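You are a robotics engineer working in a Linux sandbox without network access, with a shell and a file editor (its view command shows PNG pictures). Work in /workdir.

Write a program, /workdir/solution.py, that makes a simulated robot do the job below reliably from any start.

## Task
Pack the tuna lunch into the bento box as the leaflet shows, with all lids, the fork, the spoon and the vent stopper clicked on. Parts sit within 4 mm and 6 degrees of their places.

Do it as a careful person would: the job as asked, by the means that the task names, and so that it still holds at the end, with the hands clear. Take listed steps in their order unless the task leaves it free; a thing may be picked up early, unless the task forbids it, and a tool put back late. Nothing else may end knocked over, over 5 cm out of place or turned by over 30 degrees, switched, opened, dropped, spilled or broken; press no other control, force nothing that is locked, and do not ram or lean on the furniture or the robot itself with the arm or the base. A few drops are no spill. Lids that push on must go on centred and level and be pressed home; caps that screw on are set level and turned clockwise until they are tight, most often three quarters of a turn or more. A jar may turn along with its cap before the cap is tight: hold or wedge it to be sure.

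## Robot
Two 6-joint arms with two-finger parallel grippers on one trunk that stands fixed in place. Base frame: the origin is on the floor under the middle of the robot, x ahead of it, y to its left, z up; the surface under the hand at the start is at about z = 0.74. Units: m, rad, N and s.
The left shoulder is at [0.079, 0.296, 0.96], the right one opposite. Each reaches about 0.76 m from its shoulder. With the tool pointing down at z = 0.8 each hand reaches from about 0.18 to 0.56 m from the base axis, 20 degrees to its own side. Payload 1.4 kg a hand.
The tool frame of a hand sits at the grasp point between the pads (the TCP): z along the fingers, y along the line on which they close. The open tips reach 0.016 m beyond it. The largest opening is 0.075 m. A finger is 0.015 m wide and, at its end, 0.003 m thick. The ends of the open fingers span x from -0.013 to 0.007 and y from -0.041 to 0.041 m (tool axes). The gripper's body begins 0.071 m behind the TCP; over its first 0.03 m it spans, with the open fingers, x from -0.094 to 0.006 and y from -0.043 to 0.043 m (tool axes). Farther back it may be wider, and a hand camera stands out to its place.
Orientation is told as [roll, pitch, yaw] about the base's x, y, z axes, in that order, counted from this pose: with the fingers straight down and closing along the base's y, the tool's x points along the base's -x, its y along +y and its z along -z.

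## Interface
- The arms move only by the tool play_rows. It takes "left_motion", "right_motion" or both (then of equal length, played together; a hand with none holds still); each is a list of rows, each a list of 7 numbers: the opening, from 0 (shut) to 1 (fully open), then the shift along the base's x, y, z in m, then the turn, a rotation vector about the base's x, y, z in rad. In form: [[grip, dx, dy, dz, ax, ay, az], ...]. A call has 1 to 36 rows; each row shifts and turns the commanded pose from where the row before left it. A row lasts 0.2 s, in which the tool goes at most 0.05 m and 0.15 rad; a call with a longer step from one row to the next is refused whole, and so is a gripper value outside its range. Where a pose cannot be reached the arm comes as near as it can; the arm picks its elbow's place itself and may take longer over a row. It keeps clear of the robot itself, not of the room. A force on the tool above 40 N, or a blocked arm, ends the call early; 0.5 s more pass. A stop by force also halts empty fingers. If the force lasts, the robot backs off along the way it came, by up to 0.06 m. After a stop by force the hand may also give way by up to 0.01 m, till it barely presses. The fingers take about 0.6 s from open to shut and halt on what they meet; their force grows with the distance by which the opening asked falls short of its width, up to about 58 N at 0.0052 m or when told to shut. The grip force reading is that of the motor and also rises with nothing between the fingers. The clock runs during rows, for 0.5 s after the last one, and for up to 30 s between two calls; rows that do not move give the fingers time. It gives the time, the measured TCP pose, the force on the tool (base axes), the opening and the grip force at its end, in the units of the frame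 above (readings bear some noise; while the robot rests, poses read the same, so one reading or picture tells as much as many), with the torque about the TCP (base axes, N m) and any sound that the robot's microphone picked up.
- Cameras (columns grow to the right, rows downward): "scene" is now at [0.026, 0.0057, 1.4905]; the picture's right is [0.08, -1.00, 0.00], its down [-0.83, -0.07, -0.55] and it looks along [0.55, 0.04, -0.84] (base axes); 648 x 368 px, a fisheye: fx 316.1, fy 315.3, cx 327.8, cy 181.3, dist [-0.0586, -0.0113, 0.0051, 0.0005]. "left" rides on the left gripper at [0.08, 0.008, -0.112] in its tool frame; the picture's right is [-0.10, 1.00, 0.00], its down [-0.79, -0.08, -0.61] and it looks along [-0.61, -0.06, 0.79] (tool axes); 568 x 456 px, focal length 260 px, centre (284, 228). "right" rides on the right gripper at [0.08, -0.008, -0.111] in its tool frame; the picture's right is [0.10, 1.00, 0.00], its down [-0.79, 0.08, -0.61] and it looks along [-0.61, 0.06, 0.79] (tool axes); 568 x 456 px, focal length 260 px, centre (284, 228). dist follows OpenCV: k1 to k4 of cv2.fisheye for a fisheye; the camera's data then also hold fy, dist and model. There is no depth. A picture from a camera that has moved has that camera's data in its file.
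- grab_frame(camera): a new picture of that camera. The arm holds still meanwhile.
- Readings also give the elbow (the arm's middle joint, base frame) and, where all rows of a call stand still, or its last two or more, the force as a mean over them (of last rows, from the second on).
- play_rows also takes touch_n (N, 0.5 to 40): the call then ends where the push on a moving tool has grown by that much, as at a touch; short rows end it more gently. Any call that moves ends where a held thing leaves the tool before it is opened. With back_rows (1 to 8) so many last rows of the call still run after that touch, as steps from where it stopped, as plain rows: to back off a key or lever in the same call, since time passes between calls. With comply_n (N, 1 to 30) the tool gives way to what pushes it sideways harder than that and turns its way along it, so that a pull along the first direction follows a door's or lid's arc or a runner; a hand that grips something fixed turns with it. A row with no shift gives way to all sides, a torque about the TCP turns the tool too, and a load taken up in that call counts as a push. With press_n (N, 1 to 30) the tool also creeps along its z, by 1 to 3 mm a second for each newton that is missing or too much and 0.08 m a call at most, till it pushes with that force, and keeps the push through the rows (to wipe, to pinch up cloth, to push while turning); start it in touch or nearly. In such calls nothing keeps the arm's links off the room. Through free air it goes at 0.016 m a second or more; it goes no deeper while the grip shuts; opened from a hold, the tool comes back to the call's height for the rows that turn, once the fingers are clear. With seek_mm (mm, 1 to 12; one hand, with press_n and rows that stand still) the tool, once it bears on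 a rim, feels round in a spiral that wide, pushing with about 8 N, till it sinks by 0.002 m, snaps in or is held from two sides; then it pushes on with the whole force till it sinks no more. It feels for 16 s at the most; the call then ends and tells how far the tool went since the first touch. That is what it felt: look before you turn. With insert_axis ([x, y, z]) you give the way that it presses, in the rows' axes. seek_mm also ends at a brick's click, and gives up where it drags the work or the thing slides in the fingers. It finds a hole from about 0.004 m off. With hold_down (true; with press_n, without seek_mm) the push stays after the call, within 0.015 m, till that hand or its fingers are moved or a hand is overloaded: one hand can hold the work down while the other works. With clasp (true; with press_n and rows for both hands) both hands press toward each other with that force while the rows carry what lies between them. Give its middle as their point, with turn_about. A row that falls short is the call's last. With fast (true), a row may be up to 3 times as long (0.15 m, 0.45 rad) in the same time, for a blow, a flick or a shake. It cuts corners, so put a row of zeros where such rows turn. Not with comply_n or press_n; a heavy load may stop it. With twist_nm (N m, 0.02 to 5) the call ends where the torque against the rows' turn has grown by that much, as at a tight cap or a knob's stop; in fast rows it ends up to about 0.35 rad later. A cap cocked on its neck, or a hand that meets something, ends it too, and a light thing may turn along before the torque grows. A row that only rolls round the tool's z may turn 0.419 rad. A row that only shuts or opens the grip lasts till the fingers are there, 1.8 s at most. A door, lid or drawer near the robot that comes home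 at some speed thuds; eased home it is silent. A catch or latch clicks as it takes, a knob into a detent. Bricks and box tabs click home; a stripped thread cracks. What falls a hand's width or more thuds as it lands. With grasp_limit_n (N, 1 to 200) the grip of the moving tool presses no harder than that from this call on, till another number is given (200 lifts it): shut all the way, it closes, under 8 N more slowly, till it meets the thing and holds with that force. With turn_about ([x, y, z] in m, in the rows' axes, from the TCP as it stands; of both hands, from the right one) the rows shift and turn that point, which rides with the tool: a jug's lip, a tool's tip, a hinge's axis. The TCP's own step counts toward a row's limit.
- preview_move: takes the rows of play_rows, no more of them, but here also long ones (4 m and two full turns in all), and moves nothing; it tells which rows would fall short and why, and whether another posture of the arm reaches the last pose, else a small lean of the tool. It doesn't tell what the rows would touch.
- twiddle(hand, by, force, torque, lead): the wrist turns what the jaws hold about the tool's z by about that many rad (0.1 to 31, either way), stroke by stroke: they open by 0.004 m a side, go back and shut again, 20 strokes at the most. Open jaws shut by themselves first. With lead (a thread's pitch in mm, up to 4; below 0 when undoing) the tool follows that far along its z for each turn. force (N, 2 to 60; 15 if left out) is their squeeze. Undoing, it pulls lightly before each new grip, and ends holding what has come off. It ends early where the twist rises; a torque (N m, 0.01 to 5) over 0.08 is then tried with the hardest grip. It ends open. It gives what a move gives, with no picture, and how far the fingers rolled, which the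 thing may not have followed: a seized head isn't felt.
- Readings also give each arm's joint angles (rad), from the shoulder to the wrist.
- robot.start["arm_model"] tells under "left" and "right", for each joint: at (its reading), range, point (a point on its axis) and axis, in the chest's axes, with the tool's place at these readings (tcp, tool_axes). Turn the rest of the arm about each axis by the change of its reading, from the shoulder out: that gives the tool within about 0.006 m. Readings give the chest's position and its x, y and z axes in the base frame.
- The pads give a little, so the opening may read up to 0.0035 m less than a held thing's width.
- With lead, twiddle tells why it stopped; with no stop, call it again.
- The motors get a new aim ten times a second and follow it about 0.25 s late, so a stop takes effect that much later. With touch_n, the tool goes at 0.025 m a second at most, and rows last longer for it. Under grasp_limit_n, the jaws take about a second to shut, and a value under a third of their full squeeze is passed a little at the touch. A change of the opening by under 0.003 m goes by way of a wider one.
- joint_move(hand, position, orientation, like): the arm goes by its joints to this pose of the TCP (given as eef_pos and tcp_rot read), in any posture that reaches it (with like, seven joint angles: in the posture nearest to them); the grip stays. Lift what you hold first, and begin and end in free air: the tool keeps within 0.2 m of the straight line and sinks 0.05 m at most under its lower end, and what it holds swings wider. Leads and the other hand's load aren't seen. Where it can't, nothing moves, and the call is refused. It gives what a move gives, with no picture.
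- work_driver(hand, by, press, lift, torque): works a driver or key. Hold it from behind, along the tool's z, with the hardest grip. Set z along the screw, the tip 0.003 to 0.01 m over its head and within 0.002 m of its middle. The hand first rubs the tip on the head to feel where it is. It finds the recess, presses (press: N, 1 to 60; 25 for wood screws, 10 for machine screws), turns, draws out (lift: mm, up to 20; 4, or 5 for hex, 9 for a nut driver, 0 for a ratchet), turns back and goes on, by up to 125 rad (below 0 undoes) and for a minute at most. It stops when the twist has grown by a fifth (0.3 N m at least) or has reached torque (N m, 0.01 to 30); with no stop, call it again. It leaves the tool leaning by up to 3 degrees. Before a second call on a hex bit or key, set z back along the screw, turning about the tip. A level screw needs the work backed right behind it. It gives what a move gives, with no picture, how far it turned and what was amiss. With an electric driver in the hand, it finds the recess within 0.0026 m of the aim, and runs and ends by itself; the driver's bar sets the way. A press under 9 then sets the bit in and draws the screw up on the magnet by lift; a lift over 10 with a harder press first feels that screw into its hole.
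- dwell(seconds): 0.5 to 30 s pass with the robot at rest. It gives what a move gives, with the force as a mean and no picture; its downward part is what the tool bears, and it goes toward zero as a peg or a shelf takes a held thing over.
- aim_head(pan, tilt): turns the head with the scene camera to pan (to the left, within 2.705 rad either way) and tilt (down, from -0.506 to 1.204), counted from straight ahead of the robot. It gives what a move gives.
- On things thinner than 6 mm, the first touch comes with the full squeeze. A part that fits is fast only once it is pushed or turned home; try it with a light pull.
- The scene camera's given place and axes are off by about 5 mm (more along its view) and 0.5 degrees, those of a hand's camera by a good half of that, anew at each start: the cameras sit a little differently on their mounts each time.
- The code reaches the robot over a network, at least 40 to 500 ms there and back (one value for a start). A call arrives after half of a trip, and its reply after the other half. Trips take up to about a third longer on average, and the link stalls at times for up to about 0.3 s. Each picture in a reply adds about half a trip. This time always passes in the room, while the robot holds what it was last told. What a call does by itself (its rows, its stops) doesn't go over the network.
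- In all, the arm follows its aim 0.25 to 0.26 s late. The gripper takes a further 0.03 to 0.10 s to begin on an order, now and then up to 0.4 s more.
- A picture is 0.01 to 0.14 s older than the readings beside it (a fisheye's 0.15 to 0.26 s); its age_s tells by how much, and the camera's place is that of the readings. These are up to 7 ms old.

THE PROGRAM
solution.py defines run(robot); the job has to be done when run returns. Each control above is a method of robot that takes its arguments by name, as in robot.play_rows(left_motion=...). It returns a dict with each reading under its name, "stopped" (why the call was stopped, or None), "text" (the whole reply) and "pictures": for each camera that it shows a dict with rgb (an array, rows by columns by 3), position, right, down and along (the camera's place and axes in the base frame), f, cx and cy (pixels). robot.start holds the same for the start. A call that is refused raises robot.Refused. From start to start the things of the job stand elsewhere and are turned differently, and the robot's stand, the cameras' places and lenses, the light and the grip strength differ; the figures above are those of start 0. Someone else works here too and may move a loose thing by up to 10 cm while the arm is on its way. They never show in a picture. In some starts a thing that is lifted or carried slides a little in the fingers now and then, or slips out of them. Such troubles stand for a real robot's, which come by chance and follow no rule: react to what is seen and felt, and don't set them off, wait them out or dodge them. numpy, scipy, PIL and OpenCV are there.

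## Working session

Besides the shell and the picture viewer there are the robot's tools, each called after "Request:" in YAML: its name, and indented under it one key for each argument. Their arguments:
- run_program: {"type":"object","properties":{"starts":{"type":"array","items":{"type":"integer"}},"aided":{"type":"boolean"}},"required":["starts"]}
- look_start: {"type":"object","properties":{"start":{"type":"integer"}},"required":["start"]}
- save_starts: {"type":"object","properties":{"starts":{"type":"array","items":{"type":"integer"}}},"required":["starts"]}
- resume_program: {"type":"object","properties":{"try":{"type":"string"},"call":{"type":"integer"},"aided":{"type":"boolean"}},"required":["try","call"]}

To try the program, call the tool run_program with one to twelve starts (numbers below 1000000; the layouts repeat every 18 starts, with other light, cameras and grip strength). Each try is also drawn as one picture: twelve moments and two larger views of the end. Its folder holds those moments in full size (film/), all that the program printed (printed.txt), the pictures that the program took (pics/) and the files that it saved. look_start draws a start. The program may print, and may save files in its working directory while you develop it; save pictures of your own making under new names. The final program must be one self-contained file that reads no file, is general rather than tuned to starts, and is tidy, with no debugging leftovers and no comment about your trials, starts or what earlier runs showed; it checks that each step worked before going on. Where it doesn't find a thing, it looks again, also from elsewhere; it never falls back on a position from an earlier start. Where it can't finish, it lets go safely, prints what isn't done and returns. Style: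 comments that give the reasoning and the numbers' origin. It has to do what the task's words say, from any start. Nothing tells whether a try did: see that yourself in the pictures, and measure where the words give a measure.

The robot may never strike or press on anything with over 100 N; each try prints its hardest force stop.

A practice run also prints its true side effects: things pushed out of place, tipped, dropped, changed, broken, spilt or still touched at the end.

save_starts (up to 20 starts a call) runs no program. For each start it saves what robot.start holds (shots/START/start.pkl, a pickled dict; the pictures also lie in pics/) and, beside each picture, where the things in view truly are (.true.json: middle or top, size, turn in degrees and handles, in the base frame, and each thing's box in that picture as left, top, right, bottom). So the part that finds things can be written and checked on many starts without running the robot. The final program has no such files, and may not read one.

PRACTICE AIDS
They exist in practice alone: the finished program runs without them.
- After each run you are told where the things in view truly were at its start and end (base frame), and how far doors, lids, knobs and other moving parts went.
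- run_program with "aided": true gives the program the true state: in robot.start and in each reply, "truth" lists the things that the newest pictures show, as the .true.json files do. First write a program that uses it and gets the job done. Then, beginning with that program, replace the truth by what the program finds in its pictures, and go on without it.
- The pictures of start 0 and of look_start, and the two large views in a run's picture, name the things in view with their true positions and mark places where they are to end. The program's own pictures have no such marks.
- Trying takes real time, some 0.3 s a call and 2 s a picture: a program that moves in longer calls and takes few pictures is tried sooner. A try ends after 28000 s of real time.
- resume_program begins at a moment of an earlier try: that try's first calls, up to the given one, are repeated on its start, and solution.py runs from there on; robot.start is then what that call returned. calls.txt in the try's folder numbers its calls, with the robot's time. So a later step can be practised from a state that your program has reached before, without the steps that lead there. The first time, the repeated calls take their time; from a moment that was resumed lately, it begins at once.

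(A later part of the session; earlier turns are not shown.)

```bash
cd /workdir; wc -l src/*; cat src/h_arm*
```

```text
    96 src/a_geom.py
   134 src/b1_solid.py
   117 src/b2_parts.py
    61 src/c_kin.py
   232 src/d1_vision.py
   181 src/d2_search.py
   164 src/e_belief.py
   119 src/f_grasp.py
   210 src/g_plan.py
   203 src/h_arm.py
   269 src/i_eyes.py
   524 src/j_job.py
  2310 total


# ---------------------------------------------------------------- moving one arm

class Trouble(Exception):
    """A step didn't go as planned, and is tried again."""


class Slipped(Trouble):
    """The part in hand has fallen."""


class Arm:
    """Leads one hand along true poses, making up for the soft joints' sag and friction."""

    FRICTION = np.array([0.11, 0.26, 0.2, 0.22, 0.18, 0.13]) * DEG  # most of the lag by which a joint trails
    STIFFNESS = np.array([75, 75, 75, 10, 10, 10])  # N m per rad, from pressing on the table
    TOUCH = 4.0  # N; in free air the upward force reads within 3 N of zero
    # Out of the scene camera's sight of the table; the right hand keeps away from the wall.
    PARKED = {"left": hand_pose((0.12, 0.58, 0.98), 1.35), "right": hand_pose((0.21, -0.41, 1.0), -0.75)}

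    def __init__(self, robot, belief, hand):
        self.robot, self.belief, self.hand = robot, belief, hand
        self.kinematics = belief.kinematics[hand]
        self.command = tool_reading(robot.start, hand)
        self.bias, self.way = np.zeros(6), np.zeros(6)
        self.gap = self.opening = min(robot.start[hand + "_finger_gap"], WIDEST)
        self.held, self.held_gap, self.parked, self.clicks, self.force = None, 0.0, False, 0, np.zeros(3)

    def tool(self):
        return self.belief.tool(self.hand)

    def in_hand(self):
        return inv(self.tool()) @ self.belief.pose(self.held)

    def _note(self, reply):
        for hand in HANDS:
            self.belief.note_reading(hand, tool_reading(reply, hand))
        self.gap, self.force = reply[self.hand + "_finger_gap"], np.array(reply[self.hand + "_contact_force"])
        self.clicks += len(re.findall(r"heard:.*(snap|click)", reply["text"]))
        trace_reply(self, reply)

    def _play(self, commands, rest=2, stride=0.045, **options):
        """Send commanded poses as rows, with some still rows at the end. Gives the reason of a stop."""
        self.parked, commands = False, [*commands, *commands[-1:] * rest]
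        while commands:
            rows = []
            while commands and len(rows) < 36:
                step = difference(commands[0], self.command)
                count = int(max(norm(step[:3]) / stride, norm(step[3:]) / 0.14)) + 1
                rows.append([self.opening / WIDEST, *map(float, step / count)])
                self.command = commands.pop(0) if count == 1 else moved(self.command, step / count)
            reply = self.robot.play_rows(**{self.hand + "_motion": rows}, **options)
            self._note(reply)
            if reply["stopped"] or "out of reach" in reply["text"]:
                self._regain_command(reply)
            if self.held and ("left the tool" in (reply["stopped"] or "")
                              or self.gap < self.held_gap - min(0.004, 0.6 * self.held_gap)):
                raise Slipped("it slipped out of the fingers")
            if reply["stopped"]:
                return reply["stopped"]
        return None

    def _regain_command(self, reply):
        """After a stop the robot's commanded pose is unknown; a move by the joints to where the arm is sets it."""
        arm = self.kinematics
        self.command = arm.chain(np.clip(self.belief.q[self.hand] + self.bias, arm.low + 0.01, arm.high - 0.01))[0]
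        try:
            self._note(self.robot.joint_move(
                hand=self.hand, position=self.command[:3, 3].tolist(), like=list(reply[self.hand + "_joint angles"]),
                orientation=Rotation.from_matrix(self.command[:3, :3] @ FINGERS_DOWN).as_euler("xyz").tolist()))
        except self.robot.Refused as refusal:
            trace("REFUSED", str(refusal))
            self.command = tool_reading(reply, self.hand)

    def yielding(self, q, push):
        """How far the joints give under a downward push (N) of the fingertips."""
        reached, axes, points = self.kinematics.chain(q)
        return -push * np.cross(axes, apply(reached, PAD) - points)[:, 2] / self.STIFFNESS

    def follow(self, tools, free=True, push=0.0, **options):
        """Go through true tool poses. In free air the error left at the end is learned as bias.

        A command straight below the hand would also shove sideways, as the joints yield unequally.
        So a push is made by leading each joint on by just as much as it yields.
        """
        arm, commands, q = self.kinematics, [], self.belief.q[self.hand]
        for T in tools:
            before, q = q, np.clip(arm.angles(self.belief.reading_for(self.hand, T))[0], arm.low + 0.01, arm.high - 0.01)
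            self.way = np.clip(self.way + (q - before) / (0.2 * DEG), -1, 1)
            command = q + self.bias + self.FRICTION * self.way + self.yielding(q, push)
            commands.append(arm.chain(np.clip(command, arm.low + 0.005, arm.high - 0.005))[0])
        stopped = self._play(commands, **options)
        trace_move(self, q, free, push)
        if free and not stopped and self.force[2] < self.TOUCH:
            # Small errors are half scatter, so they are learned by half only.
            error = q - self.belief.q[self.hand]
            self.bias = np.clip(self.bias + error * (0.5 + 0.4 * ramp(np.abs(error), 0.2 * DEG, 0.6 * DEG)), -0.1, 0.1)
        return stopped

    def line(self, T, step=0.015, start=None):
        start = self.tool() if start is None else start
        way = difference(T, start)
        count = int(max(norm(way[:3]) / step, norm(way[3:]) / (5 * step))) + 1
        return [moved(start, way * (k + 1) / count) for k in range(count)]

    def glide(self, T, **options):
        return self.follow(self.line(T, 0.012), **options)

    def nudge(self, T, **options):
        """A short, slow move."""
        return self.follow([T], **{"rest": 1, "stride": 0.005, **options})

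    def aside(self, T, way=UP):
        """How far the hand is from the line through T along `way`."""
        miss = (self.tool() - T)[:3, 3]
        return norm(miss - way * (miss @ way))

    def creep(self, T, distances, way=UP, within=0.7 * MM):
        """Near T in short steps. Going one way only, the joints keep the same friction, so it is learned."""
        for distance in distances:
            self.nudge(shifted(T, way * distance))
        for _ in range(3):
            if self.aside(T, way) > within and self.force @ way < self.TOUCH:
                self.nudge(shifted(T, way * distances[-1]))

    def feel(self, T, way=UP, near=1.2 * MM):
        """Go on to T where something may be in the way; gives how far the hand stays short of it.

        Friction alone can hold the hand back by 8 mm, so the command is led on until a force shows,
        or until the wrist gives way sideways, which it does by 2 mm for each newton when the hand leans.
        """
        lead, allowed = 0.0, self.aside(T, way) + 0.003
        while True:
            stopped = self.nudge(shifted(T, -way * lead), free=False)
            short = (self.tool() - T)[:3, 3] @ way
            if stopped or short < near or self.force @ way > self.TOUCH or lead + short > 0.016 or self.aside(T, way) > allowed:
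                return short
            lead += np.clip(short, 0.003, 0.005)

    def set_fingers(self, opening, force=None):
        self.opening = min(opening, WIDEST)
        self._play([self.command], 1, **({"grasp_limit_n": force} if force else {}))

    def bulk(self):
        """Points that enclose the hand and what it holds, in the tool frame."""
        points = gripper(self.gap).hull
        if self.held:
            points = np.vstack([points, apply(self.in_hand(), SHAPES[self.held].corners)])
        return points

    def skeleton(self, tool):
        """Balls (middles and radii) along the arm, the hand and what it holds, with the hand at a pose."""
        joints = self.kinematics.chain(self.belief.reach(self.hand, tool)[0])[2]
        links = np.linspace(joints[1:4], joints[2:5], 6).reshape(-1, 3)
        points = gripper(self.gap).points[::4]
        if self.held:
            points = np.vstack([points, apply(self.in_hand(), SHAPES[self.held].edges[::8, :3])])
        return np.vstack([links, apply(tool, points)]), np.r_[np.full(len(links), 0.05), np.full(len(points), 0.005)]

    def apart(self, tools, skeleton):
        """How near this arm comes to the other one on a way through these poses."""
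        return min((cdist(points, skeleton[0]) - radii[:, None] - skeleton[1]).min() for points, radii in map(self.skeleton, tools))

    def _within_reach(self, T):
        """Draw a pose toward the shoulder until the arm gets there."""
        inward = unit(np.r_[self.kinematics.foot[:2] - T[:2, 3], 0])
        trials = np.array([shifted(T, inward * k * 0.004) for k in range(25)])
        return trials[np.argmax(self.belief.reach(self.hand, trials)[1] > 0.02)]

    def path(self, T, floor):
        """Rise till all that moves is above `floor`, swing round the shoulder, and come down to T."""
        arm, points = self.kinematics, self.bulk()

        def raised(P):
            P = shifted(P, UP * max(0, floor - apply(P, points)[:, 2].min()))
            for _ in range(12):
                P = shifted(P, [0.005, 0, 0.005]) if room_clearance(apply(P, points)).min() < 0.008 else P
            return P

        start = self.tool()
        A, B = raised(start), raised(T)
        (qa, qb), wrists = self.belief.reach(self.hand, np.array([A, B]))[0], [apply(P, -arm.tcp) - arm.foot for P in (A, B)]
        # The turn about the vertical goes the way that keeps the roll joint within its range.
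        change = B[:3, :3] @ A[:3, :3].T
        about = np.arctan2(change[1, 0] - change[0, 1], change[0, 0] + change[1, 1])
        about += 2 * np.pi * np.round(((qb - qa) @ [1, 0, 0, 0, 0, -1] - about) / (2 * np.pi))
        tip = turn_vector(turn([0, 0, -about]) @ change)
        count = int(max(norm((B - A)[:3, 3]) / 0.03, abs(about) / 0.12, norm(tip) / 0.1, abs(qb[0] - qa[0]) / 0.08)) + 1
        path = self.line(A, 0.02) if norm((A - start)[:3, 3]) > 2 * MM else []
        for s in (np.arange(count) + 1) / count:
            R = turn([0, 0, s * about]) @ turn(s * tip) @ A[:3, :3]
            azimuth, out = qa[0] + s * (qb[0] - qa[0]), (1 - s) * norm(wrists[0][:2]) + s * norm(wrists[1][:2])
            p = arm.foot + out * np.array([np.cos(azimuth), np.sin(azimuth), 0]) + R @ arm.tcp
            path.append(raised(pose(R, (p[0], p[1], (1 - s) * A[2, 3] + s * B[2, 3]))))
        path += self.line(T, 0.015, B)
        return [self._within_reach(P) for P in path[:-1]] + [T]

    def travel(self, T, floor, opening=None):
        self.opening = self.opening if opening is None else min(opening, WIDEST)
        stopped = self.follow(self.path(T, floor), rest=3)
        if stopped:
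            raise Trouble("the arm stopped on its way: " + stopped)
```

```bash
cd /workdir; cat src/j_job*
```

```text
# ---------------------------------------------------------------- the job

class Job:
    def __init__(self, robot):
        self.robot, self.belief = robot, Belief(robot.start)
        self.arms = {hand: Arm(robot, self.belief, hand) for hand in HANDS}
        self.eyes = Eyes(robot, self.belief, self.arms)
        self.done, self.shunned, self.clicked, self.pressed = [], [], set(), set()

    # -------------------------------------------------------- getting about

    def floor(self, arm):
        """The height above which a hand and its load pass over everything."""
        belief = self.belief
        tops = [apply(belief.pose(n), SHAPES[n].corners)[:, 2].max() for n in belief.parent if n != arm.held]
        return max(tops + [TABLE + 0.062]) + (0.035 if arm.held else 0.025)

    def park(self, arm):
        if not arm.parked:
            arm.travel(Arm.PARKED[arm.hand], self.floor(arm), None if arm.held else 0.05)
            arm.parked = True

    def go(self, arm, T, opening=None):
        """Travel to a pose; the other arm makes way first, unless it is holding out a part."""
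        for other in self.arms.values():
            if other is not arm and not other.held:
                self.park(other)
        arm.travel(T, self.floor(arm), opening)

    def viewpoints(self, hand, point, distance, turn_by=0.0):
        """Reachable poses from which the hand's camera sees a point; first those about `turn_by` off the arm's direction."""
        arm = self.arms[hand]
        ahead = apply(self.belief.mount[hand], unit(np.array([0, -0.3, 1])) * distance)  # clear of the fingers
        toward = point - arm.kinematics.foot
        choices = np.array(list(itertools.product(np.arange(-120, 121, 10) * DEG, np.arange(-20, 61, 10) * DEG, (1, 1.2, 1.5))))
        tools = np.array([hand_pose(point, np.arctan2(toward[1], toward[0]) + yaw, lean) @ flat(*-ahead * scale)
                          for yaw, lean, scale in choices])
        bulk = arm.bulk() @ tools[:, :3, :3].transpose(0, 2, 1) + tools[:, None, :3, 3]
        rise = np.maximum(self.floor(arm) - bulk[..., 2].min(1), 0)[:, None] * UP
        tools[:, :3, 3] += rise
        room = self.belief.reach(hand, tools)[1]
        cost = (np.abs(choices - [turn_by, 0, 1]) @ [1, 1, 2.4]) + np.exp(-room / 0.1) + 5 * rise[:, 2]
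        order = np.argsort(cost)
        return tools[order[((room > 0.06) & (room_clearance(bulk + rise[:, None]).min(1) > 0.025))[order]]]

    def nearest_hand(self, point):
        return "left" if point[1] > 0 else "right"

    def inspect(self, name, turn_by=0.0, hand=None, **options):
        """Go to where a part can be seen well, and measure it."""
        shape = SHAPES[name]
        middle = apply(self.belief.pose(name), shape.middle)
        arm = self.arms[hand or self.nearest_hand(middle)]
        tools = self.viewpoints(arm.hand, middle, 0.18 + 0.5 * shape.radius, turn_by)[:150:5]
        if not len(tools):
            return False
        shown = np.array([self.eyes.shown(arm.hand, T, name) for T in tools])
        self.go(arm, tools[np.argmax(shown >= 0.7 * shown.max())], None if arm.held else WIDEST)
        return self.eyes.look(arm.hand, name, **options)

    def examine(self, name):
        """Look at a part from one side after another until it is made out."""
        for turn_by, margin in ((0.0, 8), (0.9, 5), (-0.9, 0)):
            if name in self.belief.parent and self.inspect(name, turn_by, margin=margin):
                return True
        return False

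    def survey(self):
        for arm in self.arms.values():
            self.park(arm)
        self.eyes.search("scene")

    def locate(self, name):
        """Make sure that there is a guess of where a part lies: from the head, then from the hands."""
        belief, eyes = self.belief, self.eyes
        if name not in belief.parent:
            self.survey()
        if name not in belief.parent:
            self.scan(name)
        if name not in belief.parent:
            eyes.wrong[name].clear()
            raise Trouble("it is nowhere to be seen")

    def scan(self, name):
        """Look over the table, each time from where most is seen of the places at which the part may be."""
        belief, eyes = self.belief, self.eyes
        places = np.array([p for p in eyes.ground.points[::6, ::6].reshape(-1, 3) if within_reach(p)])
        from_head = places - belief.pose(("scene", "camera"))[:3, 3]
        hidden = cast([(SHAPES[n], belief.pose(n)) for n in belief.parent], places - from_head, unit(from_head), norm(from_head))[0]
        chance = (0.15 + np.isfinite(hidden)) * (0.05 + np.exp(-norm(places - eyes.last_seen.get(name, [0.4, 0.2, TABLE])) / 0.15))
        options = []
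        for x, y in itertools.product((0.25, 0.42, 0.6), np.arange(-0.45, 0.7, 0.16)):
            hand = self.nearest_hand((x, y))
            tools = self.viewpoints(hand, np.array([x, y, TABLE]), 0.26)
            options += [(hand, T) for T in tools[::len(tools) // 16 + 1]]
        shows = np.array([eyes.in_sight(hand, T, places) for hand, T in options])
        for _ in range(14):
            if name not in belief.parent:
                k = np.argmax(shows @ chance)
                chance[shows[k]] *= 0.1
                self.go(self.arms[options[k][0]], options[k][1], WIDEST)
                eyes.search(options[k][0])

    def calibrate(self):
        """Each hand looks at the box from several sides. That tells the box's place and the arms' errors."""
        self.robot.aim_head(pan=0.0, tilt=1.05)
        self.locate("box")
        for hand, turn_by in itertools.product(HANDS, (0.0, -1.1, 1.1)):
            if not self.inspect("box", turn_by, hand):
                self.refind_box()
                self.inspect("box", turn_by, hand)
        if "box" not in self.eyes.sure:
            raise Trouble("the box can't be made out")

    def refind_box(self):
        """The box isn't where it was. What is in it or on it has gone with it."""
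        for arm in self.arms.values():
            self.park(arm)
        self.eyes.search_box()

    # -------------------------------------------------------- one part

    def route(self, name):
        route = Route(self.belief, self.eyes.ground, name, self.shunned)
        legs = route.find()
        trace("route", name, route.cost, legs and [(l.hand, l.kind, round(np.arccos(-l.grasp[2, 2]) / DEG), (l.pose @ l.grasp)[:3, 3], round(l.opening * 1000), l.short) for l in legs])
        return legs

    def fetch(self, name):
        """Find a part, look at it closely and pick it up."""
        belief, eyes = self.belief, self.eyes
        self.locate(name)
        if name not in eyes.sure and not self.examine(name):
            if name in belief.parent:
                eyes.lose(name, wrong=True)
            raise Trouble("it isn't where it seemed to be")
        if name in DIVIDERS:  # from the grasp it is seen edge-on, which leaves its place lengthwise in doubt
            self.inspect(name, 0.8)
        for _ in range(4):
            legs = self.route(name)
            if not legs:
                # One picture leaves the distance, and so the height, in doubt.
                if not (self.inspect(name, 1.0) | self.inspect(name, -1.0)):
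                    eyes.lose(name)
                    raise Trouble("it has gone from its place")
                legs = self.route(name)
            if not legs:
                eyes.lose(name)
                raise Trouble("no way was found to take it to its place")
            leg, planned = legs[0], belief.pose(name)
            arm, grasp = self.arms[leg.hand], inv(planned) @ leg.pose @ leg.grasp
            self.go(arm, self.before_grasp(name, planned @ grasp), leg.opening)
            if not eyes.look(leg.hand, name):
                eyes.lose(name)
                raise Trouble("it has gone from its place")
            if norm(difference(belief.pose(name), planned) * [1, 1, 1, 0.05, 0.05, 0.05]) < 0.005:
                break
        tool = belief.pose(name) @ grasp
        self.shunned.append((leg.hand, tool, 0.7))
        way, depth = self.way_in(name, tool)
        arm.creep(tool, depth + np.array([0.009, 0.004]), way, 1.2 * MM)
        # Only 6 mm at first, so that fingers which land on the part press it lightly.
        for left in sorted({max(depth - 0.006, 0), 0}, reverse=True):
            if arm.feel(shifted(tool, way * left), way, 0.0012 + 0.002 * (left > 0)) > 0.0035:
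                raise Trouble("the fingers met something")
        trace("at grasp", difference(arm.tool(), tool) * SHOW)
        self.take(arm, name)
        self.shunned.pop()
        self.pressed.discard(name)
        eyes.fallen.discard(name)

    def way_in(self, name, tool):
        """The direction along which the fingers slide over a part, and how far they go beyond its top."""
        way, corners = unit(UP - tool[:3, 1] * tool[2, 1]), gripper(WIDEST).corners
        top = (apply(self.belief.pose(name), SHAPES[name].corners) @ way).max()
        return way, top - (apply(tool, corners[corners[:, 2] >= 0]) @ way).min()

    def before_grasp(self, name, tool):
        way, depth = self.way_in(name, tool)
        return shifted(tool, way * (depth + 0.015))

    def take(self, arm, name):
        """Shut the fingers on a part. It comes to lie flat against them and midway between them."""
        belief, hold = self.belief, HOLDS[name]
        T = inv(arm.tool()) @ belief.pose(name)
        across = T[1, :3] * [1, 1, 0]  # the closing line in the part's axes
        if turns_of(name) != ROUND:
            across = np.round(unit(across) * 0.7072)
        across = T[:3, :3] @ unit(across)
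        askew = np.arccos(min(across[1], 1))
        if name in DIVIDERS and askew > 7 * DEG and not self.holder():
            # Squeezed askew it would jam in its stand, so it is first drawn out with a light grip.
            arm.set_fingers(0.0, 8)
            arm.glide(shifted(arm.tool(), UP * 0.018), free=False)
        arm.set_fingers(0.0, hold.force)
        trace("gap", name, arm.gap, T)
        if not hold.width * MM - 0.004 < arm.gap < hold.width * MM + (0.001 if name in DIVIDERS else 0.003):
            self.eyes.lose(name)
            arm.set_fingers(arm.gap + 0.012)
            raise Trouble("the fingers didn't close on it properly")
        T = twist(np.r_[0, 0, 0, unit(np.cross(across, [0, 1, 0])) * askew], PAD * 0.5) @ T
        T[1, 3] = 0
        axes = np.kron(np.eye(2), T[:3, :3].T)
        belief.put(name, SHAPES[name], T, axes @ spread([0.0012, 0.0004, 0.0012], [0.012, 0.03, 0.012]) @ axes.T, arm.hand)
        arm.held, arm.held_gap = name, arm.gap

    def let_go(self, arm, opening, parent=None, away=UP):
        name, belief = arm.held, self.belief
        arm.held = None
        if belief.parent[name] == arm.hand:
            belief.attach(name, parent)
            belief.loosen(name, leeway(name, 0.001, 0.02, 0.015))
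        arm.set_fingers(opening)
        arm.glide(shifted(arm.tool(), away * 0.04))

    def put_down(self, arm, leg):
        name = arm.held
        self.go(arm, shifted(leg.pose, UP * 0.015) @ inv(arm.in_hand()))
        self.belief.loosen(name, leeway(name, 0.001, 0.02, 0.01))
        self.eyes.look(arm.hand, name)
        tool = leg.pose @ inv(arm.in_hand())
        arm.creep(tool, (0.012,), within=0.002)
        arm.feel(shifted(tool, -UP * 0.012))  # the map may have taken the table for a board
        arm.nudge(arm.tool(), free=False)
        self.let_go(arm, leg.opening)
        if tilt_of(leg.pose) > 3 * DEG:  # it has settled on its own
            self.eyes.sure.discard(name)
            self.eyes.fallen.add(name)

    def hand_over(self, giver, leg, taking):
        name, taker, belief = giver.held, self.arms[taking.hand], self.belief
        self.go(giver, leg.pose @ inv(giver.in_hand()))
        back = flat(0, 0, -0.06)
        self.go(taker, belief.pose(name) @ taking.grasp @ back, taking.opening)
        belief.loosen(name, leeway(name, 0.001, 0.02, 0.01))
        self.eyes.look(taker.hand, name)
        tool = belief.pose(name) @ taking.grasp
        taker.creep(tool, (0.05, 0.04, 0.01, 0.0), -tool[:3, 2])
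        if taker.error(tool) > 0.005:
            taker.glide(tool @ back)
            raise Trouble("the other hand couldn't get at it")
        self.take(taker, name)
        self.let_go(giver, leg.opening, away=-giver.tool()[:3, 2])
        giver.glide(giver.tool() @ flat(0, 0, -0.03))
        self.park(giver)

    def offset(self, name):
        """Shift and turn of a part from its seat, in the seat's axes."""
        seat = SEATS[name]
        T = inv(self.belief.pose(seat.base) @ seat.pose) @ self.belief.pose(name)
        step = 2 * np.pi / seat.turns
        yaw = yaw_of(T) if seat.turns == ROUND else step * np.round(yaw_of(T) / step)
        return difference(T @ flat(yaw=-yaw), np.eye(4))

    def in_seat(self, name):
        """Whether a part is seen to sit in its place, by stricter measures than the task's 4 mm and 6 degrees."""
        if name not in self.eyes.sure or SEATS[name].base not in self.belief.parent:
            return False
        offset, seat = self.offset(name), SEATS[name]
        # A lid that rides on the rim with one side leans by its skirt's height over its width.
        lean = 0.55 * seat.entry / (SHAPES[name].high - SHAPES[name].low)[:2].max() + 0.3 * DEG
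        return (norm(offset[:2]) < 0.003 and abs(offset[2]) < 0.003 and abs(offset[5]) < 4 * DEG
                and norm(offset[3:5]) < (min(lean, 5 * DEG) if seat.clicks else 4.5 * DEG))

    def sight(self, arm, tool, name, rank):
        """Measure what a held lid is to cover from a little way off, since the lid hides it from above."""
        options, size = [], SHAPES[arm.held].radius
        for angle, distance in itertools.product(np.arange(12) * np.pi / 6, (0.6 * size + 0.02, size + 0.045)):
            T = shifted(tool, distance * np.array([np.cos(angle), np.sin(angle), 0]))
            if self.belief.reach(arm.hand, T)[1] > 0.05 and room_clearance(apply(T, arm.bulk())).min() > 0.012:
                options.append((self.eyes.shown(arm.hand, T, name) * (1 - 2 * distance), T))
        for _, T in sorted(options, key=lambda o: -o[0])[3 * rank::2][:2]:
            self.go(arm, T)
            if self.eyes.look(arm.hand, name):
                return True
        return not options

    def watch(self, arm, lowest):
        """Bring the free hand's camera to the side of a held divider, which its own hand sees only edge-on."""
        other = next(a for a in self.arms.values() if a is not arm)
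        shape, plate, floor = SHAPES[arm.held], self.belief.pose(arm.held), self.floor(other)
        middle = apply(plate, shape.middle)
        holder = [np.concatenate(both) for both in zip(arm.skeleton(arm.tool()), arm.skeleton(lowest))]
        options = []
        for rank, T in enumerate(self.viewpoints(other.hand, middle - UP * 0.02, 0.25)[::2]):
            sight_line = middle - self.eyes.camera_at(other.hand, T)[:3, 3]
            facing = min(abs(unit(sight_line) @ plate[:3, 1]), 0.7)
            if facing > 0.3 and len(options) < 60 and other.apart([T], holder) > 0.035:
                options.append((facing * self.eyes.shown(other.hand, T, arm.held) / norm(sight_line) / (300 + rank), T))
        for _, T in sorted(options, key=lambda o: -o[0])[:12]:
            if other.apart(other.path(T, floor), holder) > 0.025:
                other.travel(T, floor, WIDEST)
                return other
        return None

    def seat_pose(self, name):
        """The short divider spans from the box's slot to the long divider's, which has 1.4 mm of play lengthwise."""
        if name != "short divider" or "long divider" not in self.eyes.sure:
            return SEATS[name].pose
        play = np.clip(self.offset("long divider")[0], -0.0014, 0.0014)
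        return flat(play / 2) @ SEATS[name].pose @ flat(yaw=play / 0.09)

    def seat(self, arm, leg):
        """Bring the held part over its seat, feel it in past each of its guides, and let go."""
        name, belief, eyes = arm.held, self.belief, self.eyes
        seat, planned, clicks = SEATS[name], arm.in_hand(), arm.clicks
        spin = inv(belief.pose(seat.base) @ seat.pose) @ leg.pose
        rim = max(TABLE + SHAPES["box"].high[2] - leg.pose[2, 3], seat.entry)
        covers, aside, watcher = name.endswith("lid"), np.eye(4), None
        guides = ["long divider"] * (name == "short divider")

        def tool_at(height):
            return belief.pose(seat.base) @ self.seat_pose(name) @ spin @ aside @ flat(z=height) @ inv(arm.in_hand())

        def height():
            return self.offset(name)[2]

        def aim():
            belief.loosen(name, leeway(name, [0.0007, 0.0001, 0.0007], [0.002, 0.015], 0.001) if name in DIVIDERS
                          else leeway(name, 0.0007, 0.015, 0.005))
            if watcher:
                eyes.look(watcher.hand, name, also=guides)
            if not eyes.look(arm.hand, name, *[seat.base] * (not covers), also=guides):
                if name in eyes.seen or not self.inspect(seat.base, hand=arm.hand):
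                    self.refind_box()
                raise Trouble("it or its seat can't be seen")
            trace("aimed", self.offset(name) * SHOW)
            if norm(difference(arm.in_hand(), planned) * [1, 1, 1, 0.05, 0.05, 0.05]) > 0.006:
                raise Trouble("it has slid in the fingers")

        def caught(guide):
            """A plate that lands on one end swivels in the fingers and is hardly felt, so look."""
            belief.loosen(name, leeway(name, [0.0005, 0.0001, 0.001], [0.002, 0.02], 0.001))
            eyes.look(watcher.hand, name)
            trace("watched", self.offset(name) * SHOW)
            return height() + abs(self.offset(name)[4]) * SHAPES[name].high[0] > guide - 0.0012

        def goes_in():
            for guide in (rim, seat.entry) if name in DIVIDERS else (seat.entry,):
                if height() > guide - 0.002:
                    arm.creep(tool_at(guide), [d for d in (0.012, 0.007) if guide + d < height()] + [0.003])
                    trace("creep", self.offset(name) * SHOW)
                    short = arm.feel(tool_at(guide - 0.005), near=0.002)
                    trace("probe", guide * 1000, self.offset(name) * SHOW, arm.force)
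                    if short > 0.003 and arm.clicks == clicks or watcher and caught(guide):
                        return False
            while arm.clicks == clicks and height() > leg.short + 0.001:
                goal = max(height() - 0.012, leg.short - 0.001)
                short = arm.feel(tool_at(goal), near=0.002)
                trace("down", goal * 1000, self.offset(name) * SHOW, arm.force)
                if short > 0.002 or goal < leg.short:
                    break
            if seat.clicks and arm.clicks == clicks and height() < 0.004:
                self.push_home(arm, tool_at(height() - 0.001), (6, 10))
            return arm.clicks > clicks or height() < leg.short + (0.006 if name in DIVIDERS else 0.003)

        for attempt in range(12):
            if attempt % 4 == 0:
                belief.loosen("box", leeway("box", [0.0007, 0.0007, 0], 0, 0.003))
                if covers and not self.sight(arm, tool_at(rim + 0.026), seat.base, attempt // 4):
                    self.refind_box()
                    raise Trouble("what it goes on can't be seen")
                if watcher is None:
                    self.go(arm, tool_at(rim + 0.02))
                    watcher = self.watch(arm, tool_at(0)) if name in DIVIDERS else None
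                    trace("watcher", watcher and watcher.tool())
                else:
                    arm.glide(tool_at(rim + 0.02))
                aim()
            # Each further try is made at the next point of a sunflower pattern round the aim.
            # A divider has room lengthwise, so for it the pattern is one of shift and turn across its slots.
            a, b = 0.0007 * np.sqrt(attempt) * np.array([np.cos(2.4 * attempt), np.sin(2.4 * attempt)])
            aside = flat(0, 0.7 * a, 0, 0.7 * b / SHAPES[name].radius) if watcher else flat(a, b)
            if attempt % 4 or rim > seat.entry + 0.005:
                arm.glide(tool_at((seat.entry if height() < rim - 0.002 or name not in DIVIDERS else rim) + 0.016))
                aim()
            if goes_in():
                break
        else:
            arm.glide(tool_at(rim + 0.02))
            raise Trouble("it won't go in")
        arm.nudge(arm.tool(), free=False)
        self.let_go(arm, leg.opening, seat.base)
        if watcher:
            eyes.look(watcher.hand, name)
        self.verify(arm, name, arm.clicks > clicks)

    def verify(self, arm, name, clicked):
        """See where a part has come to rest. Only a part that is centred and level can click."""
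        belief, seat = self.belief, SEATS[name]
        belief.loosen("box", leeway("box", [0.001, 0.001, 0], 0, 0.005))
        if clicked:
            self.clicked.add(name)
            T = inv(belief.pose(seat.base)) @ belief.pose(name)
            T = seat.pose @ flat(yaw=yaw_of(inv(seat.pose) @ T) - self.offset(name)[5])
            belief.put(name, SHAPES[name], T, leeway(name, 0.0003, 0.002, 0.002), seat.base)
        else:
            belief.loosen(name, leeway(name, [0.001, 0.001, 0.003], 0.02, 0.01))
        seen = self.eyes.look(arm.hand, name)
        for turn_by in (0.0, 0.9):
            if not clicked and not (seen and self.in_seat(name)):
                belief.loosen(name, leeway(name, 0.002, 0.03, 0.02))
                seen = self.inspect(name, turn_by, arm.hand)
        trace("seated", name, clicked, seen, self.in_seat(name), self.offset(name) * SHOW)
        trace_truth(name)
        if not clicked and not seen:
            self.eyes.lose(name)
            raise Trouble("it can't be seen in its place")

    def push_home(self, arm, tool, pushes):
        """Push ever harder (N) until a click is heard."""
        clicks = arm.clicks
        for push in pushes:
            stopped = arm.follow([tool], free=False, push=push)
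            trace("pushed", push, arm.clicks - clicks, difference(arm.tool(), tool) * SHOW, arm.force)
            if stopped or arm.clicks > clicks:
                break

    def press(self, name):
        """Press a part home with the tips of the shut fingers, using the arm and posture that yield least."""
        belief, closed = self.belief, gripper(0.0)
        top = np.array([-0.021 * (name in CUTLERY), 0, SHAPES[name].high[2]])
        things = [(SHAPES[n], belief.pose(n)) for n in belief.parent if n != name]
        tools = np.array([hand_pose((0, 0, 0), yaw * DEG, lean * DEG) for yaw in range(0, 360, 15) for lean in range(-10, 51, 10)])
        tools[:, :3, 3] = [-(closed.corners @ T[:3, :3].T)[np.argsort(closed.corners @ T[2, :3])[:4]].mean(0) for T in tools]
        options = []
        for hand, arm in self.arms.items():
            placed = np.array([shifted(T, apply(belief.pose(name), top)) for T in tools])
            for T, relative, q, room in zip(placed, tools, *belief.reach(hand, placed)):
                if room > 0.08 and room_clearance(apply(T, closed.hull)).min() > 0.01:
                    give = norm(difference(arm.kinematics.chain(q + arm.yielding(q, 25))[0], T)[:3])
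                    options.append((give * 10 + np.exp(-room / 0.1) + 0.3 * abs(q[5]), hand, relative, T))
        for cost, hand, relative, T in sorted(options, key=lambda o: o[0]):
            if closed.clearance(shifted(T, -UP * 0.005), things) > 0.003:
                break
        else:
            raise Trouble("no hand can press it")
        arm = self.arms[hand]
        trace("press", name, hand, cost, T)
        self.go(arm, shifted(T, UP * 0.03), 0.04)
        if not self.eyes.look(hand, name):
            self.refind_box()
            raise Trouble("it can't be seen in its place")
        arm.set_fingers(0.0)
        T, clicks = shifted(relative, apply(belief.pose(name), top)), arm.clicks
        arm.creep(T, (0.012, 0.005), within=0.001)
        arm.feel(shifted(T, -UP * 0.004))
        if arm.clicks == clicks:
            self.push_home(arm, shifted(T, -UP * 0.002), range(10, 37, 5))
        arm.nudge(arm.tool(), free=False, stride=0.02)
        arm.glide(shifted(T, UP * 0.02))
        arm.opening = 0.05
        arm.glide(shifted(T, UP * 0.04))
        self.pressed.add(name)
        self.verify(arm, name, arm.clicks > clicks)

    def holder(self):
        return next((arm for arm in self.arms.values() if arm.held), None)

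    def step(self, name):
        """Do the next thing that a part needs."""
        holder = self.holder()
        if not holder:
            return self.press(name) if self.in_seat(name) and name not in self.pressed else self.fetch(name)
        legs = self.route(name)
        if not legs:
            raise Trouble("no way was found to go on")
        if legs[0].kind == SEAT:
            self.seat(holder, legs[0])
        elif legs[0].kind == PUT_DOWN:
            self.put_down(holder, legs[0])
        else:
            self.hand_over(holder, legs[0], legs[1])

    def after_slip(self, arm):
        """Look below the place where a part has left the fingers."""
        name, arm.held = arm.held, None
        self.belief.attach(name, None)
        trace("fell from", self.belief.pose(name))
        self.eyes.lose(name)
        self.eyes.fallen.add(name)
        for T in self.viewpoints(arm.hand, self.eyes.last_seen[name], 0.28)[:1]:
            self.go(arm, T, WIDEST)
            self.eyes.search(arm.hand)
        trace_truth(name)
        trace_checkpoint(self, "fallen " + name)

    def pack(self, name):
        """Work on a part until it sits in its place. False if that doesn't come about."""
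        self.shunned, troubles = [], 0
        for _ in range(24):
            if name in self.clicked or not SEATS[name].clicks and not self.holder() and self.in_seat(name):
                return True
            try:
                self.step(name)
            except Trouble as trouble:
                print(f"{name}: {trouble}")
                trace("TROUBLE", name, str(trouble))
                if isinstance(trouble, Slipped):
                    self.after_slip(self.holder())
                troubles += 1
                if troubles > 5:
                    break
        return False

    def run(self):
        if "box" not in self.eyes.sure:
            self.calibrate()
        for name in SEATS:
            if name not in self.done:
                trace_checkpoint(self, name)
                if not self.pack(name):
                    trace("FAILED", name)
                    if self.holder() or name in DIVIDERS:
                        return
                self.done.append(name)
        for arm in self.arms.values():
            self.park(arm)


def run(robot):
    Job(robot).run()
```

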